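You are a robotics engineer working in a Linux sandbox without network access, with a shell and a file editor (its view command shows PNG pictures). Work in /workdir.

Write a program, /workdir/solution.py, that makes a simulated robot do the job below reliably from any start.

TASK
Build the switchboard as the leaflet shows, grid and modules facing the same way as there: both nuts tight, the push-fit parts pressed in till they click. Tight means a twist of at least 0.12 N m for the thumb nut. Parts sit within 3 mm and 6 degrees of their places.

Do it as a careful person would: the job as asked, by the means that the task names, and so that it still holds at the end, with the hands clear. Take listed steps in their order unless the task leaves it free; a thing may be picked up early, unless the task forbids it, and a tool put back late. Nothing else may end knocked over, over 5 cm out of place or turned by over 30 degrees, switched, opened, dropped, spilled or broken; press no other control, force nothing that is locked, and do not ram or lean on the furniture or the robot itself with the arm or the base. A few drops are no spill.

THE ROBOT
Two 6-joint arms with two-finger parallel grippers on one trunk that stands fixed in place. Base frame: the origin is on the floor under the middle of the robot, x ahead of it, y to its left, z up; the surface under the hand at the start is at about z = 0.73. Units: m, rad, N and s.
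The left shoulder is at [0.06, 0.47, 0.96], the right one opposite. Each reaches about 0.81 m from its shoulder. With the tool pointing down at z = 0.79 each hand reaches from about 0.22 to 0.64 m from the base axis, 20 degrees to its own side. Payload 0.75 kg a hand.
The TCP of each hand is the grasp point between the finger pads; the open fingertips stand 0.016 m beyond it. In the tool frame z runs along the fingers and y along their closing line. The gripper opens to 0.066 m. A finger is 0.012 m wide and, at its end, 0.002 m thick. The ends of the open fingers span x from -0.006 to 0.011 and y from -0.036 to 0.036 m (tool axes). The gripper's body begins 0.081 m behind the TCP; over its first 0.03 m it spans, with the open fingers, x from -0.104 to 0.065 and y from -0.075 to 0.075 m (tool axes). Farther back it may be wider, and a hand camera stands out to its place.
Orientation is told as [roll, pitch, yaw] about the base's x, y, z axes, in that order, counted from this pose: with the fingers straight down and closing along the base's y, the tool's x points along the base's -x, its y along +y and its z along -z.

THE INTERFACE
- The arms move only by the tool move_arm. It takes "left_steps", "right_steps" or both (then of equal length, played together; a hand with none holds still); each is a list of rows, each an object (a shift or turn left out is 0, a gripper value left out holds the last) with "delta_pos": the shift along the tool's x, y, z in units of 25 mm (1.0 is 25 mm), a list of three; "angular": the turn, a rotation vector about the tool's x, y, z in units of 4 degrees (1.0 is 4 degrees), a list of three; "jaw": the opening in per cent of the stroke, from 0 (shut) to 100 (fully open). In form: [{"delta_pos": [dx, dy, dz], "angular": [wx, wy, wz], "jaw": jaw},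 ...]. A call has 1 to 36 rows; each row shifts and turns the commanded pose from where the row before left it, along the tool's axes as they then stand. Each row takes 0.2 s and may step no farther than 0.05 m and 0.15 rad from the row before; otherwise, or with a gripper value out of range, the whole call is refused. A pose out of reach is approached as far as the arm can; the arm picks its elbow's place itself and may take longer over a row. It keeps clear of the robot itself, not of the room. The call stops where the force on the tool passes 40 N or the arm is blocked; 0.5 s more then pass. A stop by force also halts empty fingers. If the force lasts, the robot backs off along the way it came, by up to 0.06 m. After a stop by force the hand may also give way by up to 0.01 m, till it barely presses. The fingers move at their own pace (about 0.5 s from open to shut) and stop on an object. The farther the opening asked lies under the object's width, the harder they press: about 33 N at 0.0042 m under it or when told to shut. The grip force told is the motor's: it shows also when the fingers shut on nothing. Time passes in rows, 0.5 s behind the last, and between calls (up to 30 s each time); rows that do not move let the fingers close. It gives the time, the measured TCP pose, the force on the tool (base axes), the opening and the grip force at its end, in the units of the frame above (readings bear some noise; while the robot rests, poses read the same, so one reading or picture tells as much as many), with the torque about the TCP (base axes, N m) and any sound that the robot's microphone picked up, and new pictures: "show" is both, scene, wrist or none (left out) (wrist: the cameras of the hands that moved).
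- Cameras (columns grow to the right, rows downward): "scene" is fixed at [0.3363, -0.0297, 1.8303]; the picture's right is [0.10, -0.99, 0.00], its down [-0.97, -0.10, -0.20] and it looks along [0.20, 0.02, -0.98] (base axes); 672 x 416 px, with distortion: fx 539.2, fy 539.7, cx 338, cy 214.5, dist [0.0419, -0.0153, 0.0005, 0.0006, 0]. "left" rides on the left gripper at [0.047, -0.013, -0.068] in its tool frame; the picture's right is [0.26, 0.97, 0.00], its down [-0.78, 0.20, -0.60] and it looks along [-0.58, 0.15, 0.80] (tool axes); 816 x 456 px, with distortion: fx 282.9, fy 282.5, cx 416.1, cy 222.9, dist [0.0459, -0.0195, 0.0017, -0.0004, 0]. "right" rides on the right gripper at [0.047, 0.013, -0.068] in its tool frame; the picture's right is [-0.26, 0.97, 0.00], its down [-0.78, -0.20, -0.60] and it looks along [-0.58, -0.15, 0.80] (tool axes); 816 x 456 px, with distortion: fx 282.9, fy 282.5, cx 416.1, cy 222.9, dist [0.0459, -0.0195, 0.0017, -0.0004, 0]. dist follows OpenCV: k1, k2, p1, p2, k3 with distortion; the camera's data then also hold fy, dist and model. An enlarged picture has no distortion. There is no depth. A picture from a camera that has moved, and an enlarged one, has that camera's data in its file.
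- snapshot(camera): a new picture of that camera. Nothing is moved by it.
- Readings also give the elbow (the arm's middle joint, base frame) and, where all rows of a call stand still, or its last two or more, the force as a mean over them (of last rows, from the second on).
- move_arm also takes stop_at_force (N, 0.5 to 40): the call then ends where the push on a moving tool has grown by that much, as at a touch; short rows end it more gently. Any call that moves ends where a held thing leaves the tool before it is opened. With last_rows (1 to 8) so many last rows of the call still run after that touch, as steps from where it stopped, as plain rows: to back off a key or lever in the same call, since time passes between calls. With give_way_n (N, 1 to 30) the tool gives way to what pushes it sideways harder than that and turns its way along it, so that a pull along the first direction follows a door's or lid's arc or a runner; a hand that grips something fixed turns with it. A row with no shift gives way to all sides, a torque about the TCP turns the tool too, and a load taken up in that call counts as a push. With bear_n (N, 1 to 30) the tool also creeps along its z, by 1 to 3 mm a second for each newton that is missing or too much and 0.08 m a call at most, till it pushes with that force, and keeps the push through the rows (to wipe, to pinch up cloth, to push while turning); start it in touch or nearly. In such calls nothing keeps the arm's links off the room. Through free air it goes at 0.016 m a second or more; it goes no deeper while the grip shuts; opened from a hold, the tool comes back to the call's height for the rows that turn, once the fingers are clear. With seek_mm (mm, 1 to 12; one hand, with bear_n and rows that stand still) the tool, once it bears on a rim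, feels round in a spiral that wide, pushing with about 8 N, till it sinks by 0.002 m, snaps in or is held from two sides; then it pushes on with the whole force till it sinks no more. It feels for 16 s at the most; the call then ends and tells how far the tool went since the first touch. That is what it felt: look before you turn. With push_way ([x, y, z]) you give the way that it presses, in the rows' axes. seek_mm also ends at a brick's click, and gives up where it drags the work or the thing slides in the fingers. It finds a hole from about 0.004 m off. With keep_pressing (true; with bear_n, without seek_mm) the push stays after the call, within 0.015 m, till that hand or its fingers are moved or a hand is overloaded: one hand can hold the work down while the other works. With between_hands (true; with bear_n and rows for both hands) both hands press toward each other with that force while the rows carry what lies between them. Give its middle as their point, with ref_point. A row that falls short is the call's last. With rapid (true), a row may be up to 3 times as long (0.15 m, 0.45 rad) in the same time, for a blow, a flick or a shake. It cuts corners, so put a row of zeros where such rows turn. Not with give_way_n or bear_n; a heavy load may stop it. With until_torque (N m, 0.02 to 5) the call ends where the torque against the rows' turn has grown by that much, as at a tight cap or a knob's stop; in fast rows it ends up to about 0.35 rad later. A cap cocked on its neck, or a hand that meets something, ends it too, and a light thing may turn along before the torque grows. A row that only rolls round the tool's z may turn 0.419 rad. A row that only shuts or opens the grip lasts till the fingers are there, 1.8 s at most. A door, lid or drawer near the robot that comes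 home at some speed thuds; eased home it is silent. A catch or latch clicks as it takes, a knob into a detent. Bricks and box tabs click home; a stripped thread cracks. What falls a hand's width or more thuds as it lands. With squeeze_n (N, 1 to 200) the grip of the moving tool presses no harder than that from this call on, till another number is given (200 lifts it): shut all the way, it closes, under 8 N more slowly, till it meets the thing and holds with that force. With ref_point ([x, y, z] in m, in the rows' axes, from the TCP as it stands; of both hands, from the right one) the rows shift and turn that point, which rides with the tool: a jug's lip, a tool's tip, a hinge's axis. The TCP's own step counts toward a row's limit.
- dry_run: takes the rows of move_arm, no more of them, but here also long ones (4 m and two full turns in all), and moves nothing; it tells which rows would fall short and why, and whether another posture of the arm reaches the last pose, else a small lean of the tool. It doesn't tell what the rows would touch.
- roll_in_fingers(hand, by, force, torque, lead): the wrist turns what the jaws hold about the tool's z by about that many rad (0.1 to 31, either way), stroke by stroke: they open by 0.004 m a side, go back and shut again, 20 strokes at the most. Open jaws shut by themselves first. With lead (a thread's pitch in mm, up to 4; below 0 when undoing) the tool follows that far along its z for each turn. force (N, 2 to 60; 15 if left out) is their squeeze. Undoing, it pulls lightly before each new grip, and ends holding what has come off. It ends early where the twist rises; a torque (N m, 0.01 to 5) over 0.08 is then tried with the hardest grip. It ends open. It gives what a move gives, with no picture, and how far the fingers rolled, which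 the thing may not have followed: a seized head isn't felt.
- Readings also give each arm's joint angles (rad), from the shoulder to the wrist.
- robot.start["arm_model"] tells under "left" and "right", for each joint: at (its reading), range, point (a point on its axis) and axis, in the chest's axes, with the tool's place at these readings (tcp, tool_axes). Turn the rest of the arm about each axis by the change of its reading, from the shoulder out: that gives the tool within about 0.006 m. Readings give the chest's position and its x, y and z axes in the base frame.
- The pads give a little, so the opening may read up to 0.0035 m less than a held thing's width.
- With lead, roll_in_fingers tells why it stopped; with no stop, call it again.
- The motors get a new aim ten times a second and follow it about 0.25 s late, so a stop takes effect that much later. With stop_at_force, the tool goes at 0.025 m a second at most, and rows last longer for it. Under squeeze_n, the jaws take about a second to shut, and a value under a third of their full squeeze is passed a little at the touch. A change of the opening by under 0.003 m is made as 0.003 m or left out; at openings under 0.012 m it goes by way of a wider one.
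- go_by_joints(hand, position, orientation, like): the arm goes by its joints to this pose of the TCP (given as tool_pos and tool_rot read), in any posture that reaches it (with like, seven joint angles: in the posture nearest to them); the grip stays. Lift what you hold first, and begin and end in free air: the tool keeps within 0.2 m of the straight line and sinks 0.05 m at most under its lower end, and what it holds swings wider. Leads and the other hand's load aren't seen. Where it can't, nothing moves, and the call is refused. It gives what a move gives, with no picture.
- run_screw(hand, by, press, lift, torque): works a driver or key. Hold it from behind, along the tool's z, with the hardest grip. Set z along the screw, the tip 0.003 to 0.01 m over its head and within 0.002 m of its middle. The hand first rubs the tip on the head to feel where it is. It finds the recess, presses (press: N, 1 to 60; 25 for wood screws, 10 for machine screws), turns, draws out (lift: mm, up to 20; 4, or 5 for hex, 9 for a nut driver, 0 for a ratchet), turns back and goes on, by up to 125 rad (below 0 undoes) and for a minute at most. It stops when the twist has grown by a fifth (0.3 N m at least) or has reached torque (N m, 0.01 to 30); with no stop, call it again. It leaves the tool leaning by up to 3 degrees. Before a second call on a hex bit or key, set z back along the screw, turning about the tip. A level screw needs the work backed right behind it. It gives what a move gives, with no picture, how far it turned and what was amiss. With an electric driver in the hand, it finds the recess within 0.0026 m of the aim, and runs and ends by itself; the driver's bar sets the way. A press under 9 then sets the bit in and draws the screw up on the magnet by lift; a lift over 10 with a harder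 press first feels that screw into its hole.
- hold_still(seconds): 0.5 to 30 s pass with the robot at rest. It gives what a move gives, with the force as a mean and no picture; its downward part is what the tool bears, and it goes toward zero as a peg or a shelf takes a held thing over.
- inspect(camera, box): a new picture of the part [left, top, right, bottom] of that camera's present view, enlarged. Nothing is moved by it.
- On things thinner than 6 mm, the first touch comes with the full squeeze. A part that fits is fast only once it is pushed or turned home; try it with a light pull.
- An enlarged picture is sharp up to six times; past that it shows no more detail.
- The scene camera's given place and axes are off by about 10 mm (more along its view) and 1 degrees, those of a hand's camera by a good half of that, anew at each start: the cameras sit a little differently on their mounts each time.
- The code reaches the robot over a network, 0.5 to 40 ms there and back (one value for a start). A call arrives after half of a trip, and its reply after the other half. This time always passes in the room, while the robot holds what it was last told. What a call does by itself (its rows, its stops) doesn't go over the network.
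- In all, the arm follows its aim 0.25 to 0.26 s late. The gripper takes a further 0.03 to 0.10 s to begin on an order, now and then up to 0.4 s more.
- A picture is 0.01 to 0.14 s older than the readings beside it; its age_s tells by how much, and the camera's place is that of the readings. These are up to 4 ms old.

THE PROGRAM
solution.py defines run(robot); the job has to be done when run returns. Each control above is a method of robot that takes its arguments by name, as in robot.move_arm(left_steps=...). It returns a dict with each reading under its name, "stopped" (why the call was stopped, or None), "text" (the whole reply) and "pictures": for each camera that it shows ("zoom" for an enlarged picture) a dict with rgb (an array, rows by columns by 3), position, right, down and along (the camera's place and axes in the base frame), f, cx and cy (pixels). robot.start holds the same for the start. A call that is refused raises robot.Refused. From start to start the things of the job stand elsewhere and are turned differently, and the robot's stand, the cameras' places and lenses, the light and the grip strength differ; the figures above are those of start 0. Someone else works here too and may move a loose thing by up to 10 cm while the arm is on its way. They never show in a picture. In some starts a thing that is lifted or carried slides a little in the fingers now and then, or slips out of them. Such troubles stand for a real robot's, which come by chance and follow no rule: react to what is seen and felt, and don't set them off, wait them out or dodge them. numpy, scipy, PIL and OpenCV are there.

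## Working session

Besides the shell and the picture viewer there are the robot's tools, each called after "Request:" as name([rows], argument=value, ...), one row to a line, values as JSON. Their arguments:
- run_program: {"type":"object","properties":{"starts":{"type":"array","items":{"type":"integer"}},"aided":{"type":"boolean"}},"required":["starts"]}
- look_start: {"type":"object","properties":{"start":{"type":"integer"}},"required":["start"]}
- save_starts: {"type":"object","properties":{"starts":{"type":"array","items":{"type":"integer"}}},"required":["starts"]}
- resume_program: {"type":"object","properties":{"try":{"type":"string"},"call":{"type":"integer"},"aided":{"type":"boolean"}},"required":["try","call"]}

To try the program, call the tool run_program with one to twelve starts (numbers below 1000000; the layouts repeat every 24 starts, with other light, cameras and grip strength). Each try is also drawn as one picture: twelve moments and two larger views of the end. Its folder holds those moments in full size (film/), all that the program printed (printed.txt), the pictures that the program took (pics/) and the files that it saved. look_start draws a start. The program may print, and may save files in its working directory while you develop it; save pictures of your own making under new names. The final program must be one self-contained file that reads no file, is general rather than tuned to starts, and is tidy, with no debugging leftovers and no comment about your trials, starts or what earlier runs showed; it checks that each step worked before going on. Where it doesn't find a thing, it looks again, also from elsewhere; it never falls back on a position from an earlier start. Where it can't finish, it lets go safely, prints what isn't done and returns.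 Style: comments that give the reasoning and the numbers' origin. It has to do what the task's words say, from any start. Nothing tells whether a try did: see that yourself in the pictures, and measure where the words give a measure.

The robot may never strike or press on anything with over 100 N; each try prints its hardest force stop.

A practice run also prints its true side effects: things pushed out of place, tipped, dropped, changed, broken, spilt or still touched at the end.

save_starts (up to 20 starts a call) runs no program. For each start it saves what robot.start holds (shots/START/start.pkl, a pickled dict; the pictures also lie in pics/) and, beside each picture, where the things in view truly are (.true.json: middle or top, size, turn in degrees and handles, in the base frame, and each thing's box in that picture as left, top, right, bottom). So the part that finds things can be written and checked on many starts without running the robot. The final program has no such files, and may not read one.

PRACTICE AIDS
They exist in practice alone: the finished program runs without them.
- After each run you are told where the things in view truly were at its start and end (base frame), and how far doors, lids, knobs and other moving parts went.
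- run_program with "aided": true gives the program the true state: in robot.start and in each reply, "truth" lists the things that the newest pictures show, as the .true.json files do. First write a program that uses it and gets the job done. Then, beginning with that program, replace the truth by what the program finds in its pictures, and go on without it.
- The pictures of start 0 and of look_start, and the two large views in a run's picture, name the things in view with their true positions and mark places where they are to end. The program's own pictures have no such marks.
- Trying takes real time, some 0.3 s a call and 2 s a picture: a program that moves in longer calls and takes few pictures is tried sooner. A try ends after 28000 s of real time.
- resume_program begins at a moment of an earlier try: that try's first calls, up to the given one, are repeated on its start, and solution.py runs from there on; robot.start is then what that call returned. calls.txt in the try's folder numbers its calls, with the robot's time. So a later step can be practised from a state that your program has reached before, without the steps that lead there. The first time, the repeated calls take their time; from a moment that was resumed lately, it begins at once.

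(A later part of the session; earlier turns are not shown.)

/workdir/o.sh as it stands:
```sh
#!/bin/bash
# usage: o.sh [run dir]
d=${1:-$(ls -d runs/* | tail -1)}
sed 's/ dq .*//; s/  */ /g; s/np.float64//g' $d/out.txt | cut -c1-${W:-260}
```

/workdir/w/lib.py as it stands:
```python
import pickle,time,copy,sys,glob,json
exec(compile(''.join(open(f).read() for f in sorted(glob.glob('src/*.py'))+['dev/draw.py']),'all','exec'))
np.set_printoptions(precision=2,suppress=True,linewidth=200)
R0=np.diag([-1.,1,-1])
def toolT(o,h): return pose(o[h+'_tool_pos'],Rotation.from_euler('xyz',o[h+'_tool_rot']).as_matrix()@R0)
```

```bash
cd /workdir && cat src/30_chart.py src/40_arm.py
```

```text
# --------------------------------------------------------------------------------------
# The chart: one Kalman filter over the parts' poses and the errors of arms and cameras.
# Every picture improves all of them, so the motors' readings come to give the true pose.
# --------------------------------------------------------------------------------------

AGREES = 0.5  # a body in its true pose has 0.7 to 0.9 of its edges agree, one elsewhere under 0.35


class Frame:
    """An uncertain pose that rides on a parent (None: the table); errors are in its own axes."""

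    def __init__(self, chart, parent, T, spread, shape=None):
        self.chart, self.shape = chart, shape
        self.slot = slice(len(chart.P), len(chart.P) + 6)
        chart.frames.append(self)
        chart.P = np.pad(chart.P, (0, 6))
        self.put(parent, T, spread)

    def put(self, parent, T, spread):
        """Forgets what was known of the frame and sets it at T."""
        self.parent = parent
        self.local = T if parent is None else inv(parent.T) @ T
        self.chart.P[self.slot] = self.chart.P[:, self.slot] = 0
        self.doubt(spread)

    def doubt(self, spread):
        self.chart.P[self.slot, self.slot] += np.diag(spread ** 2)

    @property
    def T(self):
        return self.local if self.parent is None else self.parent.T @ self.local

    @property
    def p(self):
        return self.T[:3, 3]

    @property
    def body(self):
        return self.shape, self.T

    def own_slopes(self, about):
        T = self.T
        R = T[:3, :3]
        return np.block([[R, np.cross(R.T, about - T[:3, 3]).T], [np.zeros((3, 3)), R]])

    def slopes(self, about):
        """The frame's twist about a point for a unit of each error in the chart."""
        A = np.zeros((6, len(self.chart.P))) if self.parent is None else self.parent.slopes(about)
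        A[:, self.slot] = self.own_slopes(about)
        return A

    def correct(self, change):
        self.local = self.local @ pose(change[:3], turn(change[3:]))


class Chart:
    def __init__(self):
        self.frames, self.P = [], np.zeros((0, 0))

    def tie(self, frame, camera):
        """Notes that the frame was placed by this camera's picture, and so shares the camera's errors."""
        A = frame.slopes(frame.p) - camera.slopes(frame.p)
        H = np.vstack([np.cross(unit(frame.p - camera.p), A[:3].T).T / MM, A[5] / (2 * DEG)])
        PH = self.P @ H.T
        self.P -= PH @ np.linalg.solve(H @ PH + np.eye(4), PH.T)

    def learn(self, picture, camera, frames, hiding=()):
        """Corrects the chart by those frames that agree with the picture; gives each one's score."""
        picture.T = camera.T
        bodies = {frame: frame.body for frame in frames}
        sets = {frame: Edges(picture, *bodies[frame], [bodies[f] for f in frames if f is not frame] + list(hiding))
                for frame in frames}
        sets = {frame: edges for frame, edges in sets.items() if edges.weight.sum() >= 16}
        scores = {}
        while sets:
            A = np.vstack([frame.slopes(edges.about) - camera.slopes(edges.about) for frame, edges in sets.items()])
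            PA = self.P @ A.T
            fit = Fit(list(sets.values()), A @ PA, coarse=True)
            scores.update(zip(sets, fit.scores))
            if min(fit.scores) > AGREES:
                change = PA @ fit.pull
                for frame in self.frames:
                    frame.correct(change[frame.slot])
                self.P -= PA @ fit.gain @ PA.T
                self.P = (self.P + self.P.T) / 2
                picture.T = camera.T
                break
            sets = {frame: edges for frame, edges in sets.items() if scores[frame] > AGREES}
        return scores


# --------------------------------------------------------------------------------------
# The arms. Lengths and joint ranges are those of robot.start["arm_model"].
# --------------------------------------------------------------------------------------

UPPER_ARM, ELBOW_BEND, FOREARM, HAND = np.hypot(0.05955, 0.3), np.arctan2(0.05955, 0.3), 0.3, 0.1997
# Kept off the joints' stops, and off the straight elbow and wrist where a joint loses its say.
LOWEST, HIGHEST = np.array([[-1.6, -0.8, 0.5, -1.5, 0.25, -2.95], [1.6, 1.18, 2.7, 1.5, 2.1, 2.95]])
STROKE = 0.066
DOWN = np.diag([-1.0, 1, -1])
TIP = np.array([3.8, 0, 16]) * MM  # midway between the fingertips, in the tool's frame


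class Joints(Frame):
    """The tool as seen from the shoulder; its six errors are the zero points of the joints."""

    def __init__(self, chart, stand, sign):
        self.sign, self.zeros, self.angles, self.rest = sign, np.zeros(6), np.zeros(6), np.eye(4)
        super().__init__(chart, stand, np.eye(4), np.array([0.012, 0.012, 0.015, 0.04, 0.05, 0.03]))

    def forward(self, q):
        """The tool's pose, and each joint's axis with a point on it."""
        upper = rz(self.sign * q[0]) @ ry(q[1])
        fore = upper @ ry(q[2]) @ rz(self.sign * q[3])
        R = fore @ ry(q[4]) @ rz(self.sign * q[5])
        elbow = UPPER_ARM * (upper @ ry(ELBOW_BEND))[:, 2]
        wrist = elbow + FOREARM * fore[:, 2]
        axes = [self.sign * UP, upper[:, 1], upper[:, 1], self.sign * fore[:, 2], fore[:, 1], self.sign * R[:, 2]]
        return pose(wrist + HAND * R[:, 2], R), np.array(axes), np.array([0 * UP, 0 * UP, elbow, wrist, wrist, wrist])

    def backward(self, T):
        """The angles for a pose or an array of poses, elbow up; beyond reach the elbow comes out straight."""
        x, y, z = np.moveaxis(T[..., :3, 3] - HAND * T[..., :3, 2], -1, 0)
        swing = np.arctan2(y, x)
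        bend = np.arccos(np.clip((x * x + y * y + z * z - UPPER_ARM ** 2 - FOREARM ** 2) / (2 * UPPER_ARM * FOREARM), -1, 1))
        rise = np.arctan2(np.hypot(x, y), z) - np.arctan2(FOREARM * np.sin(bend), UPPER_ARM + FOREARM * np.cos(bend))
        # The tool's three axes as seen along the forearm's own three.
        ahead, left, up = np.moveaxis(T[..., :3, :3], (-2, -1), (0, 1))
        out, side = np.cos(swing) * ahead + np.sin(swing) * left, np.cos(swing) * left - np.sin(swing) * ahead
        c, s = np.cos(rise + bend), np.sin(rise + bend)
        under, along = c * out - s * up, s * out + c * up
        return np.stack([self.sign * swing, rise - ELBOW_BEND, bend + ELBOW_BEND, self.sign * np.arctan2(side[2], under[2]),
                         np.arccos(np.clip(along[2], -1, 1)), self.sign * np.arctan2(along[1], -along[0])], -1)

    def read(self, angles, T):
        # The angles are rounded more coarsely than the pose; `rest` makes up the difference.
        self.angles, self.rest = angles, inv(self.forward(angles)[0]) @ T
        self.correct(np.zeros(6))

    def own_slopes(self, about):
        _, axes, points = self.forward(self.angles + self.zeros)
        stand = self.parent.T
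        axes = axes @ stand[:3, :3].T
        return np.c_[np.cross(axes, about - apply(stand, points)), axes].T

    def correct(self, change):
        self.zeros = self.zeros + change
        self.local = self.forward(self.angles + self.zeros)[0] @ self.rest


class Arm:
    """Moves the tool to true poses, allowing for what the chart knows and for the joints' friction."""

    def __init__(self, robot, chart, side):
        self.robot, self.side, self.sign = robot, side, 1.0 if side == "right" else -1.0
        self.shoulder = pose((0.06, -0.47 * self.sign, 0.96))
        self.stand = Frame(chart, None, self.shoulder, spread_of((7, 4, 4), 0.5))
        self.joints = Joints(chart, self.stand, self.sign)
        self.tool = Frame(chart, self.joints, np.eye(4), np.zeros(6))
        self.heard = ""
        self.take(robot.start)
        mount = inv(self.reading) @ Picture(robot.start["pictures"][side]).T
        self.camera = Frame(chart, self.tool, self.tool.T @ mount, spread_of(4.5, 0.35))
        self.regain()

    def take(self, reply):
        def value(name):
            return np.array(reply[f"{self.side}_{name}"], float)
        self.reply = reply
        self.heard += str(reply.get("heard", ""))
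        self.reading = pose(value("tool_pos"), Rotation.from_euler("xyz", value("tool_rot")).as_matrix() @ DOWN)
        self.force, self.gap = value("force"), float(value("finger_gap"))
        # The third of the seven angles belongs to no joint.
        self.joints.read(np.delete(value("joint angles"), 2), inv(self.shoulder) @ self.reading)
        # The encoders count in steps of 1.5 mrad, which leaves this much open at each new pose.
        self.tool.put(self.joints, self.joints.T, spread_of(0.35, 0.08))
        self.tool.shape = finger_shape(round(self.gap, 4))

    @property
    def angles(self):
        return self.angles_for(self.tool.T)

    def angles_for(self, T):
        return self.joints.backward(inv(self.stand.T) @ T)

    def pose_for(self, angles):
        return self.stand.T @ self.joints.forward(angles)[0]

    def margin(self, T):
        """How far (rad) the joints are from their limits in this pose; below 0 it is out of reach."""
        q = self.angles_for(T)
        return np.minimum(q - LOWEST, HIGHEST - q).min(-1)

    def order_for(self, angles):
        """The angles to command so that the joints come to rest at these true ones."""
        self.way = np.clip(self.way + (angles - self.aim) / 0.002, -1, 1)
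        self.aim, self.wanted = angles, None
        # Fitted to readings (mrad): shoulder and elbow sag under the arm's weight, and friction,
        # which grows with that load, stops each joint short on the side that it comes from.
        upper, fore = np.sin(angles[1] + ELBOW_BEND), np.sin(angles[1] + angles[2])
        sag = np.array([0, 19.6 * upper + 11.5 * fore, 8.2 * fore, 0, 0, 0])
        friction = np.array([2.7, 3.9 + 14.1 * upper + 8.3 * fore, 4 + 4.6 * fore, 3.2, 4.2, 3.7])
        return angles - self.joints.zeros + (self.way * friction - sag) / 1000

    def set_joints(self, angles):
        """A short move by the joints. It repeats to 0.3 mm, where rows end up to 1 mm off."""
        order = self.order_for(angles)
        self.command = self.shoulder @ self.joints.forward(order)[0]
        turned = Rotation.from_matrix(self.command[:3, :3] @ DOWN).as_euler("xyz")
        self.take(self.robot.go_by_joints(hand=self.side, position=self.command[:3, 3].tolist(),
                                          orientation=turned.tolist(), like=np.insert(order, 2, 0).tolist()))

    def regain(self):
        """Commands the pose that the tool has. Rows add to the command, which is unknown after a stop."""
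        self.aim, self.way, self.trim = self.angles, np.zeros(6), np.zeros(6)
        self.set_joints(self.aim)

    def rows_to(self, order):
        """Rows from the commanded pose to that of new angles, within the limits of 0.05 m and 0.15 rad."""
        before, self.command = self.command, self.shoulder @ self.joints.forward(order)[0]
        step = inv(before) @ self.command
        n = int(max(norm(step[:3, 3]) / 0.048, norm(turn_of(step)) / 0.145)) + 1
        each = turn_of(step) / n
        return [{"delta_pos": (turn(-each * k) @ step[:3, 3] / n / 0.025).tolist(), "angular": (each / (4 * DEG)).tolist()}
                for k in range(n)]

    def send(self, rows, gap=None, **options):
        """Plays rows; False if they were cut short."""
        if gap is not None:
            rows[0] = dict(rows[0], jaw=float(np.clip(100 * gap / STROKE, 0, 100)))
        for first in range(0, len(rows), 36):
            self.take(self.robot.move_arm(**{f"{self.side}_steps": rows[first:first + 36]}, **options))
            if self.reply["stopped"]:
                self.regain()
                return False
        return True

    def follow(self, poses, gap=None, **options):
        return self.send([row for T in poses for row in self.rows_to(self.order_for(self.angles_for(T)))], gap, **options)

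    def grip(self, gap, **options):
        return self.send([{}], gap, **options)

    @property
    def goal(self):
        return self.pose_for(self.aim)

    def line(self, T, step=20 * MM, start=None):
        """Poses on the straight way to T, slowing down toward its end."""
        start = self.goal if start is None else start
        twist = twist_of(T @ inv(start), start[:3, 3])
        n = int(1.3 * max(norm(twist[:3]) / step, norm(twist[3:]) / 0.1)) + 1
        return [twist_pose(twist * (1 - (1 - k / n) ** 1.5), start[:3, 3]) @ start for k in range(1, n + 1)]

    def arc(self, start, end, step):
        """Poses between two others by turning the joints evenly, at a steady height of the tips."""
        a, b = self.angles_for(start), self.angles_for(end)
        low, high = apply(start, TIP)[2], apply(end, TIP)[2]
        n = int(1.3 * max(norm(end[:3, 3] - start[:3, 3]) / step, np.abs(b - a).max() / 0.16)) + 1
        shares = [0.5 * k / n + 0.25 - 0.25 * np.cos(np.pi * k / n) for k in range(1, n + 1)]
        poses = [self.pose_for(a + share * (b - a)) for share in shares]
        return [raised(T, max(0.0, low + share * (high - low) - apply(T, TIP)[2])) for T, share in zip(poses, shares)]

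    def miss(self, T):
        """How far the tool is from T, as the way that a point 30 mm from the tips has yet to go."""
        twist = twist_of(T @ inv(self.tool.T), apply(T, TIP))
        return np.hypot(norm(twist[:3]), 30 * MM * norm(twist[3:]))

    def counted(self, angles):
        """The pose that the encoders give at these true angles."""
        return self.shoulder @ self.joints.forward(angles - self.joints.zeros)[0]

    def land(self, T, run_up=True):
        """Comes down to a pose close by, trimmed by what the joints missed in the landing just before."""
        if self.wanted is not None:
            short = twist_of(self.wanted @ inv(self.counted(self.angles)), apply(self.wanted, TIP))
            self.trim = np.clip(self.trim + 0.6 * short, -spread_of(4, 1), spread_of(4, 1))
        end = self.angles_for(twist_pose(self.trim, apply(T, TIP)) @ T)
        if run_up:
            # Every joint turns at least 4 mrad, so that its friction ends on a known side.
            run = self.angles_for(T) - self.angles_for(raised(T, 4 * MM))
            self.set_joints(end - np.where(run < 0, -1, 1) * np.maximum(np.abs(run), 0.004))
        self.set_joints(end)
        self.wanted = self.counted(self.angles_for(T))

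    def reach(self, T, within):
        """Lands until the tool is that near to T; False if it stays 2 mm farther off."""
        for count in range(4):
            self.land(T, run_up=count > 0)
            if self.miss(T) < within:
                break
        return self.miss(T) < within + 2 * MM

    def shove(self, way, rows=1, **options):
        """Shifts the commanded pose; in contact this presses, by about 2 N for each mm."""
        step = self.command[:3, :3].T @ way / rows
        self.command, self.wanted = pose(way) @ self.command, None
        return self.send([{"delta_pos": (step / 0.025).tolist()}] * rows, **options)

    def picture(self):
        picture = Picture(self.robot.snapshot(camera=self.side)["pictures"][self.side])
        picture.T = self.camera.T
        return picture
```

```bash
cd /workdir && cat src/50_grasp.py src/60_bench.py
```

```text
# --------------------------------------------------------------------------------------
# Grasps. The pads always lie flat on two faces; the tool may lean about its closing line,
# which lengthens the arm's reach without tilting the part.
# --------------------------------------------------------------------------------------

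Grasp = collections.namedtuple("Grasp", "T width opening cost")


# The rail, the bracket behind it and the hand camera (mm, tool frame), each with 5 mm to spare.
HAND_BODY = MM * np.vstack([lattice((-30, -80, -105), (38, 80, -68), 14), lattice((-115, -28, -140), (-55, 28, -90), 14),
                            lattice((35, -28, -92), (68, 28, -60), 14)])


def hand_points(gap):
    """Points on the hand's surface, in the tool's frame."""
    share = np.linspace(0, 1, 16)[:, None, None] ** 1.5
    tip = np.array([(x, y, 16) for x in (-1.2, 3.8, 8.8) for y in (0, 2)])
    root = np.array([(x, y, -44) for x in (-22, 3, 28) for y in (4, 22)])
    finger = (tip + share * (root - tip)).reshape(-1, 3) * MM + (0, gap / 2, 0)
    return np.vstack([finger, finger * (1, -1, 1), HAND_BODY])


def room(points, bodies):
    """The least distance from the points to the bodies, up to 20 mm."""
    least = 20 * MM
    for shape, T in bodies:
        near = points[norm(points - apply(T, shape.middle)) < shape.radius + least]
        if len(near):
            least = min(least, shape.distance(apply(inv(T), near)).min())
    return least


def tool_at(tip, yaw, lean=0.0):
    R = rz(yaw) @ ry(lean) @ DOWN
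    return pose(np.asarray(tip, float) - R @ TIP, R)


@functools.lru_cache(maxsize=None)
def grasps_of(kind, to_fit):
    """Grasps in the part's frame. In the case there is room for the fingers only along y."""
    size = SHAPES[kind].high - SHAPES[kind].low
    if kind in ("nut", "knob"):
        height, ways = 3.0, [(yaw, size[0]) for yaw in range(0, 360, 30)]
    else:
        height, width = {"grid": (5.5, 14 * MM), "cover": (17.5, 24.4 * MM)}.get(kind, (20.0 if kind in MODULES else 8.0, size[1]))
        ways = [(0, width), (180, width)]
        if not to_fit and size[0] < STROKE - 5 * MM:
            ways += [(90, size[0]), (270, size[0])]
    found = []
    # A nut is turned about the tool's own axis, so the tool has to be upright for that.
    for (yaw, width), lean in itertools.product(ways, [0] if to_fit and kind == "nut" else range(-36, 37, 6)):
        # Leaning lowers a corner of the 10 mm tip; the pad's middle, 4 mm up, stays over the part's.
        slant = np.sin(lean * DEG)
        tip = rz(yaw * DEG) @ (-4 * slant, 0, height + 3 * abs(slant)) * MM
        found.append(Grasp(tool_at(tip, yaw * DEG, lean * DEG), width, min(width + 10 * MM, STROKE), (lean / 20) ** 2 + (width > 50 * MM)))
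    return found


# --------------------------------------------------------------------------------------
# The bench: both arms, and where the parts are.
# --------------------------------------------------------------------------------------

KIT = ["case", "grid", "cover", *[kind for kind, _, _ in WINDOWS], *BARS, "knob", "nut", "nut"]
LARGE = KIT[:3]
# All that a hand can hide from the scene camera, with that camera's error added.
HAND_BLOCK = Shape([Solid([(x * a, y * b, z) for x, y, z in ((25, 55, 30), (110, 95, -70), (110, 60, -230))
                           for a in (-1, 1) for b in (-1, 1)], BLACK)], 4)
# Places (x, y on the arm's own side, degrees toward the middle) from which a hand camera overlooks the table.
LOOKOUTS = [(0.45, 0.15, 17), (0.52, 0.33, 85), (0.3, 0.33, 70), (0.28, 0.42, 0)]


class Setback(Exception):
    """A step did not come out as it should; it is worth looking again and retrying."""


class Part(Frame):
    def __init__(self, chart, kind):
        super().__init__(chart, None, np.eye(4), np.zeros(6), SHAPES[kind])
        self.kind = kind
        self.lost = True  # its pose is unknown
        self.missed = False  # the last picture that should have shown it did not


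class Bench:
    def __init__(self, robot):
        self.robot, self.chart = robot, Chart()
        self.arms = [Arm(robot, self.chart, side) for side in ("left", "right")]
        self.scene = Frame(self.chart, None, Picture(robot.start["pictures"]["scene"]).T, spread_of((10, 10, 20), 1))
        self.parts = [Part(self.chart, kind) for kind in KIT]
        self.case, self.grid, self.cover = self.parts[:3]
        self.parked = set()

    def known(self):
        return [part for part in self.parts if not part.lost]

    def loose(self):
        return [part for part in self.known() if part.parent is None and part.kind not in LARGE]

    def bodies(self, *but):
        return [part.body for part in self.known() if part not in but]

    def held(self, arm):
        return next((part for part in self.known() if part.parent is arm.tool), None)

    def cross(self, arm, T, gap=None):
        """Goes up, across with 18 mm to spare over the tallest part, and down to T."""
        load, arm.trim = self.held(arm), np.zeros(6)
        points = hand_points(arm.gap)
        if load:
            points = np.vstack([points, apply(load.local, load.shape.hull)])
        level = max([TABLE + 0.05] + [apply(U, shape.hull)[:, 2].max() for shape, U in self.bodies(load)]) + 18 * MM
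        start, end = (raised(U, max(0.0, level - apply(U, points)[:, 2].min())) for U in (arm.goal, T))
        poses = arm.line(start) + arm.arc(start, end, (28 if load else 40) * MM)
        if end[2, 3] > T[2, 3]:
            poses += [end] + arm.line(T, start=end)
        if not arm.follow(poses, gap):
            raise Setback(f"the {arm.side} arm was stopped on its way")

    def park(self, arm):
        """Takes the arm out of the other one's way and of the scene camera's view."""
        if arm not in self.parked:
            self.cross(arm, tool_at((0.33, -0.49 * arm.sign, TABLE + 0.14), 0))
            self.parked.add(arm)

    def travel(self, arm, T, gap=None):
        for other in self.arms:
            if other is not arm:
                self.park(other)
        self.parked.discard(arm)
        self.cross(arm, T, gap)

    def study(self, picture, camera, hiding):
        for part in self.known():
            part.doubt(spread_of((0.1, 0.1, 0.01), (0.01, 0.01, 0.05)))
        scores = self.chart.learn(picture, camera, self.known(), hiding)
        for part, score in scores.items():
            if score > AGREES or picture.scale(part.p) < 0.9 * MM:
                part.missed = score < AGREES
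        return {part for part, score in scores.items() if score > AGREES}

    def look(self, arm):
        """Takes a hand picture and gives the parts that are where the chart has them."""
        self.view = arm.picture()
        return self.study(self.view, arm.camera, [arm.tool.body])

    def zoom(self, wide, point, radius):
        """An enlarged scene picture round a point, with about 0.5 mm to a pixel."""
        wide.T = self.scene.T
        half = np.minimum(wide.size / wide.size[1] * max(0.1, radius + 0.02) / wide.scale(point), wide.size / 2 - 1)
        middle = np.clip(wide.project(point), half, wide.size - 1 - half)
        reply = self.robot.inspect(camera="scene", box=[round(v) for v in np.r_[middle - half, middle + half]])
        picture = Picture(reply["pictures"]["zoom"])
        picture.T = self.scene.T
        return picture

    def search(self, wide, camera, hiding):
        """Looks for the lost parts in a picture, the large ones first."""
        def lost(kind):
            return next((part for part in self.parts if part.lost and part.kind == kind), None)
        for wanted in filter(lost, dict.fromkeys(KIT)):
            shape = SHAPES[wanted]
            for place in likely_places(wide, shape, self.bodies() + hiding, 14):
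                if not lost(wanted):
                    break
                picture = self.zoom(wide, place, 1.3 * shape.radius) if camera is self.scene else wide
                score, T = outline_near(picture, wanted, place, self.bodies() + hiding)
                if score < 0.35:
                    continue
                # True parts score 0.7 and more and have a likeness of 0.5 and more; false ones 0.56 and 0.3.
                score, share, kind, T = identify(picture, wanted, T, self.bodies() + hiding)
                part = lost(kind)
                if part and score > 0.6 and share > 0.35 and room(apply(T, shape.points), self.bodies()) > -2 * MM:
                    part.lost = part.missed = False
                    part.put(None, T, on_table(50, 10))
                    self.chart.tie(part, camera)

    def confirm(self, wide, hiding):
        """Checks each known part that the scene camera has in view."""
        due = [part for part in self.known() if wide.inside(wide.project(part.p))]
        while due:
            part = due.pop(0)
            seen = self.study(self.zoom(wide, part.p, part.shape.radius), self.scene, hiding)
            due = [other for other in due if other not in seen]

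    def survey(self):
        """Brings the chart up to date: anything loose may have been moved meanwhile."""
        for arm in self.arms:
            self.park(arm)
        hands = [(HAND_BLOCK, arm.tool.T) for arm in self.arms]
        wide = Picture(self.robot.snapshot(camera="scene")["pictures"]["scene"])
        wide.T = self.scene.T
        self.confirm(wide, hands)
        # Once the case carries other parts it no longer looks like itself, and is followed from where it was.
        laden = any(part.parent is self.case for part in self.parts)
        for mm in 10, 30:
            if laden and self.case.missed:
                self.case.doubt(on_table(mm, mm / 3))
                self.confirm(wide, hands)
        for part in self.parts[laden:]:
            part.lost |= part.missed and part.parent is None
        if len(self.known()) < len(KIT):
            self.search(wide, self.scene, hands)
            self.confirm(wide, hands)

    def lookout(self, arm, x, y, degrees):
        self.travel(arm, tool_at((x, -arm.sign * y, TABLE + 0.13), arm.sign * degrees * DEG), STROKE)
        return self.look(arm)

    def scout(self):
        """Looks with the hand cameras for what the scene camera did not find."""
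        for place, arm in itertools.product(LOOKOUTS, self.arms):
            if len(self.known()) < len(KIT):
                self.lookout(arm, *place)
                self.search(self.view, arm.camera, [arm.tool.body])

    def calibrate(self, arm):
        """Finds where the hand camera sits by the fingers in its picture, then the arm's errors by the parts."""
        picture = arm.picture()
        starts = [arm.tool.T @ pose(shift) for shift in itertools.product((-7 * MM, 0, 7 * MM), repeat=3)]
        _, T = max((settle(picture, arm.tool.shape, T, [spread_of(3, 0.01)]) for T in starts), key=lambda fit: fit[0])
        arm.camera.local = inv(T) @ arm.camera.T
        self.chart.learn(picture, arm.camera, [arm.tool])
        arm.grip(STROKE / 2)
        self.chart.learn(arm.picture(), arm.camera, [arm.tool])
        for place in LOOKOUTS[:2]:
            self.lookout(arm, *place)
```

```bash
cd /workdir && cat src/64_plan.py src/68_hands.py
```

```text
# --------------------------------------------------------------------------------------
# Planning. With its tool upright an arm reaches 0.6 m from the shoulder. Case, grid and
# cover stand farther off, so they are pulled nearer, and what is in their way is moved first.
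# --------------------------------------------------------------------------------------

Hold = collections.namedtuple("Hold", "cost arm grasp")
FACING = rz(-90 * DEG)  # as in the leaflet, seen from the robot
WORKPLACE = pose((0.345, 0, TABLE), FACING)  # as near as the robot's stand lets the fingers come
REACHED = 0.58  # x at which the middle of grid or cover can be gripped
# Where the fingertips go to pull a large part, and their y once they bear on it (mm, its frame). The heavy
# case is pinched by its near wall; for grid and cover the shut fingers hook behind the rib and the near strip.
HOOKS = {"case": ((0, -70, 22), -71), "grid": ((0, 25, 7.5), 14), "cover": ((0, -32, 11), -49)}
SPOTS = lattice((0.29, -0.5, TABLE), (0.57, 0.48, TABLE), 0.02)


def strain(arm, T):
    """A cost for holding the tool at T (a pose or an array of them) and over it; infinite where the arm cannot."""
    q, margin = arm.angles_for(T), arm.margin(T)
    can = (margin > 0) & (arm.margin(raised(T, 0.06)) > -0.15) & (T[..., 0, 3] > 0.265)
    return np.where(can, 6 * np.maximum(0, 0.3 - margin) + 0.3 * q[..., 3] ** 2 + 0.05 * q[..., 5] ** 2, np.inf)


def crowding(T, gap, bodies):
    """A cost for how near the open hand comes to bodies, table and walls; infinite where it touches."""
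    points = apply(T, hand_points(gap))
    spare = room(points, bodies)
    if spare < 1 * MM or points[:, 2].min() < TABLE or np.abs(points[:, 1]).max() > 0.59:
        return np.inf
    return max(0.0, 1 - spare / (4 * MM))


def turns_of(kind, T):
    """The poses in which a part lies as at T."""
    return np.array([T @ pose(R=rz(a * DEG)) for a in range(0, 360, 30 if kind in ROUND else 360)])


class Planner(Bench):
    def seat_of(self, part):
        """Where the part is to go, in the case's frame."""
        return next(seat for kind, seat in self.to_do if kind == part.kind)

    def holds(self, part, candidates):
        """Those of the holds in which the part can be taken where it lies, the easiest first."""
        found, bodies = [], self.bodies(part)
        for cost, arm, grasp in candidates:
            cost += strain(arm, part.T @ grasp.T)
            if cost < np.inf:
                found.append(Hold(cost + crowding(part.T @ grasp.T, grasp.opening, bodies), arm, grasp))
        return sorted((hold for hold in found if hold.cost < np.inf), key=lambda hold: hold.cost)

    def any_holds(self, part):
        return self.holds(part, [Hold(g.cost, arm, g) for arm in self.arms for g in grasps_of(part.kind, False)])

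    def fitting_holds(self, part):
        """The holds in which the part can be put into its seat."""
        seats = turns_of(part.kind, (WORKPLACE if self.is_far(self.case) else self.case.T) @ self.seat_of(part))
        found = [Hold(grasp.cost + 1.5 * strain(arm, seats @ grasp.T).min(), arm, grasp)
                 for arm in self.arms for grasp in grasps_of(part.kind, True)]
        return sorted((hold for hold in found if hold.cost < np.inf), key=lambda hold: hold.cost)

    def is_far(self, part):
        limit = WORKPLACE[0, 3] + 0.04 if part is self.case else REACHED + 0.025
        return not part.lost and part.parent is None and part.p[0] > limit

    def haul(self, part, arm=None):
        """How a large part is pulled in: the arm, the tool's poses, and the part's pose at the end."""
        start = part.T if part.T[0, 1] > 0 else part.T @ pose(R=rz(np.pi))
        end = WORKPLACE if part is self.case else pose((REACHED, part.p[1], TABLE), FACING)
        hook, face = HOOKS[part.kind]
        first, last = apply(start, np.array(hook) * MM), apply(end, np.array((0, face, hook[2])) * MM)
        # The case goes to the arm that faces its near wall least, for that one's pads lie flattest on it.
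        arm = arm or min(self.arms, key=lambda a: (first - a.stand.p) @ start[:3, 1] if part is self.case else norm(first - a.stand.p))
        poses = []
        for share in np.linspace(0, 1, int(norm(last - first) / 0.01) + 2):
            tip = first + share * (last - first)
            out = (tip - arm.stand.p) * (1, 1, 0)
            yaw = np.arctan2(out[1], out[0])
            if part is self.case:
                yaw = arm.sign * np.pi / 2 + (1 - share) * yaw_of(start @ inv(end))
            # The tool points outward as far as it takes to keep the wrist within 0.58 m.
            lean = np.arcsin(np.clip((norm(out) - 0.578) / (HAND + TIP[2]), 0, 0.85))
            poses.append(twist_pose(np.r_[0, 0, 0, lean * unit(np.cross(out, UP))], tip) @ tool_at(tip, yaw))
        return arm, poses, end @ inv(start) @ part.T

    def lane(self, part):
        """Points that the part and the hand pass through while it is pulled in; it swings into line on the way."""
        _, poses, end = self.haul(part)
        block = lattice(part.shape.low + (0, 0, 5 * MM), part.shape.high * (1, 1, 0) + (0, 0, 5 * MM), 0.012)
        points = [apply(pose(p, R), block) for p in np.linspace(part.p, end[:3, 3], 12) for R in (part.T[:3, :3], end[:3, :3])]
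        points = np.vstack(points + [apply(T, hand_points(0)) for T in poses])
        return points[points[:, 2] < TABLE + 0.05]

    def in_the_way(self, part):
        lane = self.lane(part)
        return [other for other in self.loose() if room(lane, [other.body]) < 12 * MM]

    def spot_for(self, part, holds):
        """One of the holds, and a free place to set the part down in it, from which it is easily fitted."""
        taken = [apply(T, shape.points) for shape, T in self.bodies(part)]
        taken += [self.lane(large) for large in self.parts[:3] if self.is_far(large)]
        spare = cKDTree(np.vstack(taken)[:, :2]).query(SPOTS[:, :2])[0] - norm(part.shape.high[:2])
        spots, spare = SPOTS[spare > 0.018], spare[spare > 0.018]
        poses = np.array([pose(spot, rz(angle * DEG)) for spot in spots for angle in range(0, 360, 30)]).reshape(-1, 4, 4)
        now = np.array([hold.cost + strain(hold.arm, poses @ hold.grasp.T) for hold in holds])
        later = np.min([hold.cost + strain(hold.arm, poses @ hold.grasp.T) for hold in self.fitting_holds(part)], axis=0)
        # Short ways, the scene camera's view (the middle) and room for the fingers are preferred.
        liking = 2 * norm(spots - part.p) + 2 * np.abs(spots[:, 1]) + 100 * np.maximum(0, 0.035 - spare)
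        # Just beyond the case both arms can work, so that place is kept for handing parts over.
        liking += 4 * (norm(spots - WORKPLACE[:3, 3] - (0.125, 0.02, 0)) < 0.12)
        costs = now.min(0) + np.minimum(later, 15) + np.repeat(liking, 12)
        for index in np.argsort(costs)[:200]:
            hold, T = holds[now[:, index].argmin()], poses[index]
            if costs[index] + crowding(T @ hold.grasp.T, hold.grasp.opening, self.bodies(part)) < np.inf:
                return hold, T
        raise Setback(f"there is no free place for the {part.kind}")


# --------------------------------------------------------------------------------------
# Handling: picking parts up, setting them down, and pulling the large ones nearer.
# --------------------------------------------------------------------------------------

class Hands(Planner):
    def expect(self, arm, part):
        if part not in self.look(arm):
            part.missed = True
            raise Setback(f"the {part.kind} is not where it was")

    def regard(self, arm, part):
        """Measures how the part sits in the fingers; it may have slid between them, or out."""
        part.doubt(spread_of(0.7, 1.5))
        if arm.gap > self.gripped - 3 * MM:
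            if part in self.look(arm):
                return
            pads, others = arm.tool.T @ pose(TIP), self.bodies(part) + [arm.tool.body]
            starts = [pads @ pose((x * MM, 0, z * MM), ry(angle * DEG)) @ inv(pads) @ part.T
                      for x in (-4, 0, 4) for z in (-3, 1, 5) for angle in (-20, -10, 0, 10, 20)]
            score, T = max((settle(self.view, part.shape, T, [spread_of(1.5, 4), spread_of(0.7, 1.5)], others)
                            for T in starts), key=lambda fit: fit[0])
            if score > AGREES:
                part.put(arm.tool, T, spread_of(0.7, 1.5))
                if part in self.study(self.view, arm.camera, [arm.tool.body]):
                    return
        raise Setback(f"the {part.kind} is not in the fingers as it should be")

    def pick(self, part, hold):
        _, arm, grasp = hold
        # Wide open, the fingers hide less of the part.
        self.travel(arm, raised(part.T @ grasp.T, 45 * MM), max(grasp.opening, 40 * MM))
        self.expect(arm, part)
        arm.follow(arm.line(raised(part.T @ grasp.T, 16 * MM), 12 * MM), grasp.opening)
        self.expect(arm, part)
        if not arm.reach(part.T @ grasp.T, 1.3 * MM):
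            raise Setback(f"the fingers did not get round the {part.kind}")
        arm.grip(0)
        # The pads give by up to 3.5 mm.
        if not -4.5 * MM < arm.gap - grasp.width < 2 * MM:
            arm.grip(grasp.opening)
            raise Setback(f"the fingers did not close on the {part.kind}")
        self.gripped = arm.gap
        # The closing fingers centre the part between them.
        T = part.T
        T = pose(-arm.tool.T[:3, 1] * apply(inv(arm.tool.T), T[:3, 3])[1]) @ T
        part.put(arm.tool, T, spread_of(1, 2))
        arm.follow(arm.line(raised(arm.goal, 20 * MM), 8 * MM))
        self.regard(arm, part)

    def let_go(self, arm, by=10 * MM):
        """Opens the fingers by so much and lifts them clear."""
        arm.grip(arm.gap + by)
        arm.follow(arm.line(raised(arm.goal, 40 * MM), 12 * MM))

    def set_down(self, arm, part, T):
        self.travel(arm, raised(T, 15 * MM) @ inv(part.local))
        self.regard(arm, part)
        arm.reach(raised(T, 0.5 * MM) @ inv(part.local), 2 * MM)
        part.put(None, flat(part.T), on_table(1.5, 3))
        self.let_go(arm)
        self.look(arm)

    def move_aside(self, parts):
        """Moves the easiest of these parts to a free place, or a neighbour that keeps the fingers from them."""
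        neighbours = [other for other in self.loose() if min(norm(other.p - part.p) for part in parts) < 0.08]
        for group in parts, neighbours:
            options = [(holds, part) for part in group for holds in [self.any_holds(part)] if holds]
            if options:
                holds, part = min(options, key=lambda option: option[0][0].cost)
                hold, T = self.spot_for(part, holds)
                self.pick(part, hold)
                return self.set_down(hold.arm, part, T)
        raise Setback(f"the {parts[0].kind} cannot be gripped where it lies")

    def pull_in(self, part):
        arm, poses, _ = self.haul(part)
        self.travel(arm, raised(poses[0], 50 * MM), STROKE)
        self.expect(arm, part)
        arm, poses, end = self.haul(part, arm)
        pinch = part is self.case
        arm.follow(arm.line(raised(poses[0], 30 * MM), 6 * MM), 36 * MM * pinch)
        if not arm.reach(poses[0], 2 * MM):
            raise Setback(f"the fingers did not get behind the edge of the {part.kind}")
        if pinch:
            # The full squeeze of the slanted pads would tip the case up.
            arm.grip(0, squeeze_n=15)
        arm.follow(poses)
        # The tool trails its command under the pull; it must not catch up as it lifts off.
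        trail = (arm.tool.p - poses[-1][:3, 3]) * (1, 1, 0)
        arm.regain()
        part.put(None, pose(trail) @ end, on_table(10, 6))
        arm.follow(arm.line(pose(trail + (0 if pinch else 12 * MM, 0, 0)) @ poses[-1], 5 * MM))
        self.let_go(arm, 20 * MM * pinch)
        arm.follow(arm.line(raised(arm.goal, 50 * MM)), STROKE, squeeze_n=200)
        self.expect(arm, part)
```

```bash
cd /workdir && cat dev/harness.py dev/e2.py; cat w/show.py; tail -30 w/e.py
```

```text
# ---------------------------------------------------------------- development harness
import pickle, io, os, re, sys, time, builtins, traceback
np.set_printoptions(precision=2,suppress=True,linewidth=220)
class DEV:
    f=None;calls=0;t=0;job=None;truth=[];log=[];npic=0;loud=True
def say(*a):
    if DEV.f is None: DEV.f=open('out.txt','w')
    builtins.print('%4d %6.1f'%(DEV.calls,DEV.t),*a,file=DEV.f,flush=True)
def print(*a):
    say('PRINT',*a);builtins.print(*a)
class Proxy:
    def __init__(s,robot): s.r=robot;s.start=robot.start;s.Refused=robot.Refused
    def __getattr__(s,name):
        def call(**kw):
            DEV.calls+=1
            o=getattr(s.r,name)(**kw)
            DEV.t=o.get('t',DEV.t)
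            if o.get('truth') and o.get('pictures'): DEV.truth=o['truth']
            if name not in('snapshot','inspect'):
                extra=[l for l in o['text'].split('\n') if l.strip() and not re.match(r'(left|right)(_| joints allow)|chest|head pan|t:',l)]
                if o['stopped'] or name not in('move_arm','go_by_joints') or extra or name=='move_arm' and len(kw)>1 or any('sound' in l or 'heard' in l for l in extra): say('   ',name,{k:v for k,v in kw.items() if 'steps' not in k and k not in('position','orientation','like')},'|',o['stopped'],'|',' / '.join(extra)[:400])
            return o
        return call
class Pk(pickle.Pickler):
    def persistent_id(s,o):
        if isinstance(o,Proxy): return 'robot'
        if isinstance(o,Picture): return 'none'
        if isinstance(o,type) and globals().get(o.__name__) is o and o.__module__==Pk.__module__: return 'c:'+o.__name__
        if isinstance(o,Shape): return 's:'+next((k for k,v in SHAPES.items() if v is o),'')
def checkpoint(tag):
    say('=====',tag)
    with open('cp_%d.pkl'%DEV.calls,'wb') as f: Pk(f).dump(DEV.job)
def restore(path,robot):
    class U(pickle.Unpickler):
        def persistent_load(s,i): return robot if i=='robot' else None if i=='none' else globals()[i[2:]] if i[0]=='c' else SHAPES.get(i[2:])
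    DEV.job=U(open(path,'rb')).load();DEV.calls=int(re.findall(r'cp_(\d+)',path)[0])
    for a in DEV.job.arms: a.tool.shape=finger_shape(round(a.gap,4))
    return DEV.job
def wrap_method(cls,name,after=None,before=None):
    f=getattr(cls,name)
    def g(self,*a,**k):
        b=before(self,*a,**k) if before else None
        r=f(self,*a,**k)
        if after: after(self,r,b,*a,**k)
        return r
    setattr(cls,name,g)
def _sent(arm,r,b,rows,*a,**k):
    tip=apply(arm.tool.T,TIP)
    if DEV.loud: say('  ',arm.side[0],'%2d'%len(rows),'tip',np.round((tip-[0,0,TABLE])*1e3,1),'err',np.round(twist_of(arm.tool.T@inv(arm.goal),tip)*U6,1),'F',arm.force,'gap %.1f'%(arm.gap*1e3),'dq',np.round((arm.angles-arm.aim)*1e3).astype(int),'way',np.round(arm.way,1),'trim',np.round(arm.trim*1e3).astype(int))
    DEV.log.append(dict(call=DEV.calls,h=arm.side,command=arm.command,reading=arm.reading,aim=arm.aim,way=arm.way,trim=arm.trim.copy(),true=arm.angles,n=len(rows),F=arm.force))
wrap_method(Arm,'send',_sent)
def _learnt(chart,scores,T0,picture,camera,frames,hiding=()):
    say('   look',np.round(twist_of(camera.T@inv(T0),apply(T0,[0,0,.09]))*U6,1),' '.join('%s:%d'%(getattr(f,'kind','fingers')[:3],v*100) for f,v in scores.items()),*['HELD %s'%np.round(np.r_[f.local[:3,3],Rotation.from_matrix(DOWN@f.local[:3,:3]).as_euler('zyx')[::-1]]*U6,1) for f in frames if f.parent is camera.parent and f.parent is not None])
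    cv2.imwrite('v%04d.jpg'%DEV.calls,picture.rgb.astype(np.uint8)[:,:,::-1],[cv2.IMWRITE_JPEG_QUALITY,96])
    DEV.log.append(dict(call=DEV.calls,pic={k:v for k,v in picture.__dict__.items() if k not in('rgb','blurs')},parts=[(getattr(f,'kind',None),f.T,scores.get(f)) for f in frames],tool=None if camera.parent is None else camera.parent.T,gap=next((a.gap for a in DEV.job.arms if a.camera is camera),None),truth=DEV.truth))
wrap_method(Chart,'learn',_learnt,lambda chart,picture,camera,*a:camera.T)
def truth(kind=None):
    DEV.job.robot.snapshot(camera='scene')
    for t in DEV.truth:
        if kind and any(k in t['name'] for k in kind.split()): say('   TRUTH',t['name'],t['centre'],t.get('yaw'),t.get('tilt'),t.get('foot_top_z'))
def told(kind):
    for t in DEV.truth:
        if any(k in t['name'] for k in kind.split()): say('   TRUTH',t['name'],t['centre'],t.get('yaw'),t.get('tilt'),t.get('foot_top_z'))
def _announce(name):
    def before(self,*a,**k):
        d=lambda x: '%s@(%d,%d)'%(x.kind,*(x.p[:2]*1e3)) if isinstance(x,Part) else x.side if isinstance(x,Arm) else '%s c%.1f lean%d w%d'%(x.arm.side,x.cost,round(180-tilt_of(x.grasp.T)/DEG),x.grasp.width*1e3) if isinstance(x,Hold) else str(np.round(x[:3,3]*1e3)) if isinstance(x,np.ndarray) and x.shape==(4,4) else ''
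        say('##',name,*map(d,a))
    return before
for _n in 'pick set_down pull_in survey calibrate'.split(): wrap_method(Hands,_n,None,_announce(_n))
wrap_method(Hands,'search',lambda s,r,b,*a:say('## search',b,'still lost',[p.kind for p in s.parts if p.lost]),lambda s,*a:[p.kind for p in s.parts if p.lost])
def rel(J,part,seat):
    D=inv(J.case.T@seat)@part.T;say('   REL',np.round(np.r_[D[:3,3],turn_of(D)]*U6,1))
def audit(J):
    TR=[(short(t['name']),t) for t in DEV.truth if short(t['name']) in SHAPES];out=[]
    for p in J.known():
        c=[(norm(apply(p.T,p.shape.middle)-t['centre']),t) for k,t in TR if k==p.kind]
        if c:
            e,t=min(c,key=lambda c:c[0]);dy=0 if p.kind in ROUND else wrap(yaw_of(p.T)-t.get('yaw',0)*DEG)/DEG
            if e>.012 or abs(dy)>3: out.append('%s %.0fmm %.0fdeg'%(p.kind,e*1e3,dy))
    say('   AUDIT',out)
def run(robot):
    t0=time.time()
    try: main(Proxy(robot))
    except Exception: say(traceback.format_exc());builtins.print(traceback.format_exc()[-600:])
    finally:
        if DEV.job is not None: checkpoint('end')
        pickle.dump(DEV.log,open('log.pkl','wb'));say('real %.0f s, cpu %.0f s'%(time.time()-t0,time.process_time()))
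def begin(robot):
    J=DEV.job=Hands(robot);J.to_do=list(STEPS)
    J.survey()
    for a in J.arms: J.calibrate(a)
    J.scout();J.survey();truth();audit(J)
    return J
def near(J,part):
    for i in range(12):
        if not J.is_far(part): break
        checkpoint('near '+part.kind)
        try:
            if J.in_the_way(part): J.move_aside(J.in_the_way(part))
            else: J.pull_in(part)
        except Setback as e:
            say('SETBACK',e)
            if any(J.held(a) for a in J.arms): raise
        J.survey();J.scout();truth();audit(J)
def fetch(J):
    kind,seat=J.to_do[0]
    ps=[p for p in J.known() if p.kind==kind and p.parent is None]
    if kind in LARGE: near(J,ps[0])
    for i in range(5):
        checkpoint('fetch '+kind)
        c=[(h[0].cost,p,h[0]) for p in ps for h in [J.holds(p,J.fitting_holds(p))] if h and h[0].cost<5]
        try:
            if c:
                _,p,h=min(c,key=lambda c:c[0]);J.pick(p,h)
                seat=min(turns_of(kind,seat),key=lambda s:strain(h.arm,J.case.T@s@inv(p.local)))
                return h.arm,p,seat
            J.move_aside(ps)
        except Setback as e:
            say('SETBACK',e)
            if any(J.held(a) for a in J.arms): raise
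        J.survey()
def hover(J,a,part,seat,entry,tol=.0005):
    over=lambda dz:raised(J.case.T@seat,dz)@inv(part.local)
    J.travel(a,over(entry+.015));J.regard(a,part)
    for i in range(5):
        a.land(over(entry+.003));J.expect(a,J.case);rel(J,part,seat)
        if norm((inv(J.case.T@seat)@part.T)[:2,3])<tol: break
    checkpoint('over '+part.kind)
    return over
def leave(J,a,part,seat):
    a.regain();part.put(J.case,J.case.T@seat,spread_of(1,2));J.case.doubt(on_table(2,1))
    J.let_go(a,.006);a.grip(.05);J.look(a);rel(J,part,seat);told(part.kind.split()[0]+' case');J.to_do.pop(0)
def simple(J,entry,n=6):
    a,part,seat=fetch(J)
    over=hover(J,a,part,seat,entry)
    a.land(over(entry-.004),False);rel(J,part,seat);J.look(a);rel(J,part,seat)
    if entry>.008: a.shove(-UP*(entry-.006),3);rel(J,part,seat)
    for i in range(n):
        a.shove(-UP*.004,2);rel(J,part,seat)
        if 'heard' in a.reply['text']: break
    leave(J,a,part,seat)
# usage: show.py run call[,call..] [cols] [zoom x0 y0 x1 y1]
exec(open('w/lib.py').read())
def load(run):
    return pickle.load(open(f'runs/{run}/log.pkl','rb'))
def getpic(run,l):
    pic=Picture.__new__(Picture);pic.__dict__.update(l['pic']);pic.blurs={}
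    pic.rgb=cv2.imread(f'runs/{run}/v%04d.jpg'%l['call'])[:,:,::-1].astype(np.float32);return pic
def drawn(run,l,k=1,raw=False):
    pic=getpic(run,l)
    B=[(SHAPES[n],T) for n,T,s in l['parts'] if n];F=[(finger_shape(l['gap']),l['tool'])] if l['gap'] is not None else []
    im=cv2.resize((255*(pic.rgb/255)**.8).astype(np.uint8)[:,:,::-1],None,fx=k,fy=k,interpolation=cv2.INTER_CUBIC)
    if not raw:
        for i,b in enumerate(B): overlay(pic,Edges(pic,*b,B[:i]+B[i+1:]+F),k=k,im=im)
    return im
if __name__=='__main__':
    run=sys.argv[1];L={l['call']:l for l in load(run) if 'pic' in l};cs=sys.argv[2].split(',')
    n=int(sys.argv[3]) if len(sys.argv)>3 else min(2,len(cs))
    k=float(sys.argv[4]) if len(sys.argv)>4 else 1
    ims=[drawn(run,L[int(c.rstrip('r'))],k,c.endswith('r')) for c in cs]
    if len(sys.argv)>5:
        x0,y0,x1,y1=[int(int(v)*k) for v in sys.argv[5:9]];ims=[i[y0:y1,x0:x1] for i in ims]
    ims=[cv2.putText(cv2.resize(i,ims[0].shape[1::-1]),c,(4,16),0,.5,(0,255,255)) for i,c in zip(ims,cs)]
    cv2.imwrite('w/a.png',tile(ims,n))
            J.move_aside(ps)
        except Setback as e:
            say('SETBACK',e)
            if any(J.held(a) for a in J.arms): raise
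        J.survey()
def hover(J,a,part,seat,entry,tol=.0005):
    over=lambda dz:raised(J.case.T@seat,dz)@inv(part.local)
    J.travel(a,over(entry+.015));J.regard(a,part)
    for i in range(5):
        a.land(over(entry+.003));J.expect(a,J.case);rel(J,part,seat)
        if norm((inv(J.case.T@seat)@part.T)[:2,3])<tol: break
    checkpoint('over '+part.kind)
    return over
def leave(J,a,part,seat):
    a.regain();part.put(J.case,J.case.T@seat,spread_of(1,2));J.case.doubt(on_table(2,1))
    J.let_go(a,.006);a.grip(.05);J.look(a);rel(J,part,seat);told(part.kind.split()[0]+' case');J.to_do.pop(0)
def simple(J,entry,n=6):
    a,part,seat=fetch(J)
    over=hover(J,a,part,seat,entry)
    a.land(over(entry-.004),False);rel(J,part,seat);J.look(a);rel(J,part,seat)
    if entry>.008: a.shove(-UP*(entry-.006),3);rel(J,part,seat)
    for i in range(n):
        a.shove(-UP*.004,2);rel(J,part,seat)
        if 'heard' in a.reply['text']: break
    leave(J,a,part,seat)
def main(robot):
    J=begin(robot)
    near(J,J.case)
    simple(J,.0065);simple(J,.0065);simple(J,.015,1)
    a,part,seat=fetch(J);hover(J,a,part,seat,.011)
```

```bash
cd /workdir && W=200 ./o.sh runs/019_start37 | tail -32; python w/show.py 019_start37 227,230,227r,230r
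```

```text
 210 200.6 ===== fetch red bar
 210 200.6 ## pick red bar@(430,-240) right c0.8 lean6 w12
 211 204.5 r 14 tip [ 429.9 -239.8 53.5] err [-0.6 0.3 0.2 -0.1 0.1 -0.4] F [0.8 0.4 1.2] gap 39.9
 212 204.5 look [ 0.2 -0.3 -0.1 -0. -0. 0. ] cas:84 cov:37 reg:90 pil:95 fus:91 red:88 kno:76 nut:78
 213 206.0 r 4 tip [ 427.9 -239.6 23.3] err [-2.6 0.5 -1. -0.1 0.5 -0.1] F [ 0.1 -0.5 1. ] gap 21.9
 214 206.0 look [ 0.2 -0.4 -0.2 0. 0. 0. ] cov:16 reg:94 fus:75 red:91 nut:78
 220 210.8 r 1 tip [ 431.3 -238.9 8.3] err [ 0.1 0.8 -0.5 -0.1 0.1 0.2] F [-1.9 -2. 3.4] gap 10.8
 221 212.2 r 4 tip [ 431.5 -238.7 28.4] err [ 0.4 1.1 -0.4 -0.2 0.2 -0.1] F [ 0.1 -0.3 -3.2] gap 10.8
 222 212.2 look [-0.1 -0. -0.4 -0. 0. 0. ] cas:90 cov:11 reg:93 fus:82 red:84 nut:79 HELD [ 6. 0.2 23. 1.1 6.3 179.8]
 223 216.8 r 20 tip [377.7 4.8 37.3] err [-0.4 -0.8 -1.4 0.1 0.1 0.3] F [0.9 0.7 0.7] gap 10.8
 224 216.8 look [ 0. 0.1 0. -0.1 0.1 -0. ] cas:68 gri:85 out:95 out:91 red:74 HELD [ 5.8 0.3 22.9 1.5 5.4 179.9]
 227 218.5 look [ 0.3 0.2 0.7 0. -0.1 -0.1] cas:72 gri:85 out:95 out:86 red:76 HELD [ 5.8 0.3 22.9 1.3 5.4 179.9]
 227 218.5 REL [ 0.5 -0.3 8.3 0.2 0. 0. ]
 230 220.2 look [-0. 0. -0. -0. -0. -0.] cas:34 gri:19 out:8 out:7 red:75 HELD [ 5.9 0.2 22.8 1.2 5.4 179.8]
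 230 220.2 Traceback (most recent call last):
 File "solution.py", line 1519, in run
 try: main(Proxy(robot))
 ~~~~^^^^^^^^^^^^^^
 File "solution.py", line 1581, in main
 simple(J,.0065);simple(J,.0065);simple(J,.015,1)
 ~~~~~~^^^^^^^^^
 File "solution.py", line 1571, in simple
 over=hover(J,a,part,seat,entry)
 File "solution.py", line 1562, in hover
 a.land(over(entry+.003));J.expect(a,J.case);rel(J,part,seat)
 ~~~~~~~~^^^^^^^^^^
 File "solution.py", line 1324, in expect
 raise Setback(f"the {part.kind} is not where it was")
<run_path>.Setback: the case is not where it was

 230 220.2 ===== end
 230 220.2 real 228 s, cpu 19 s
```

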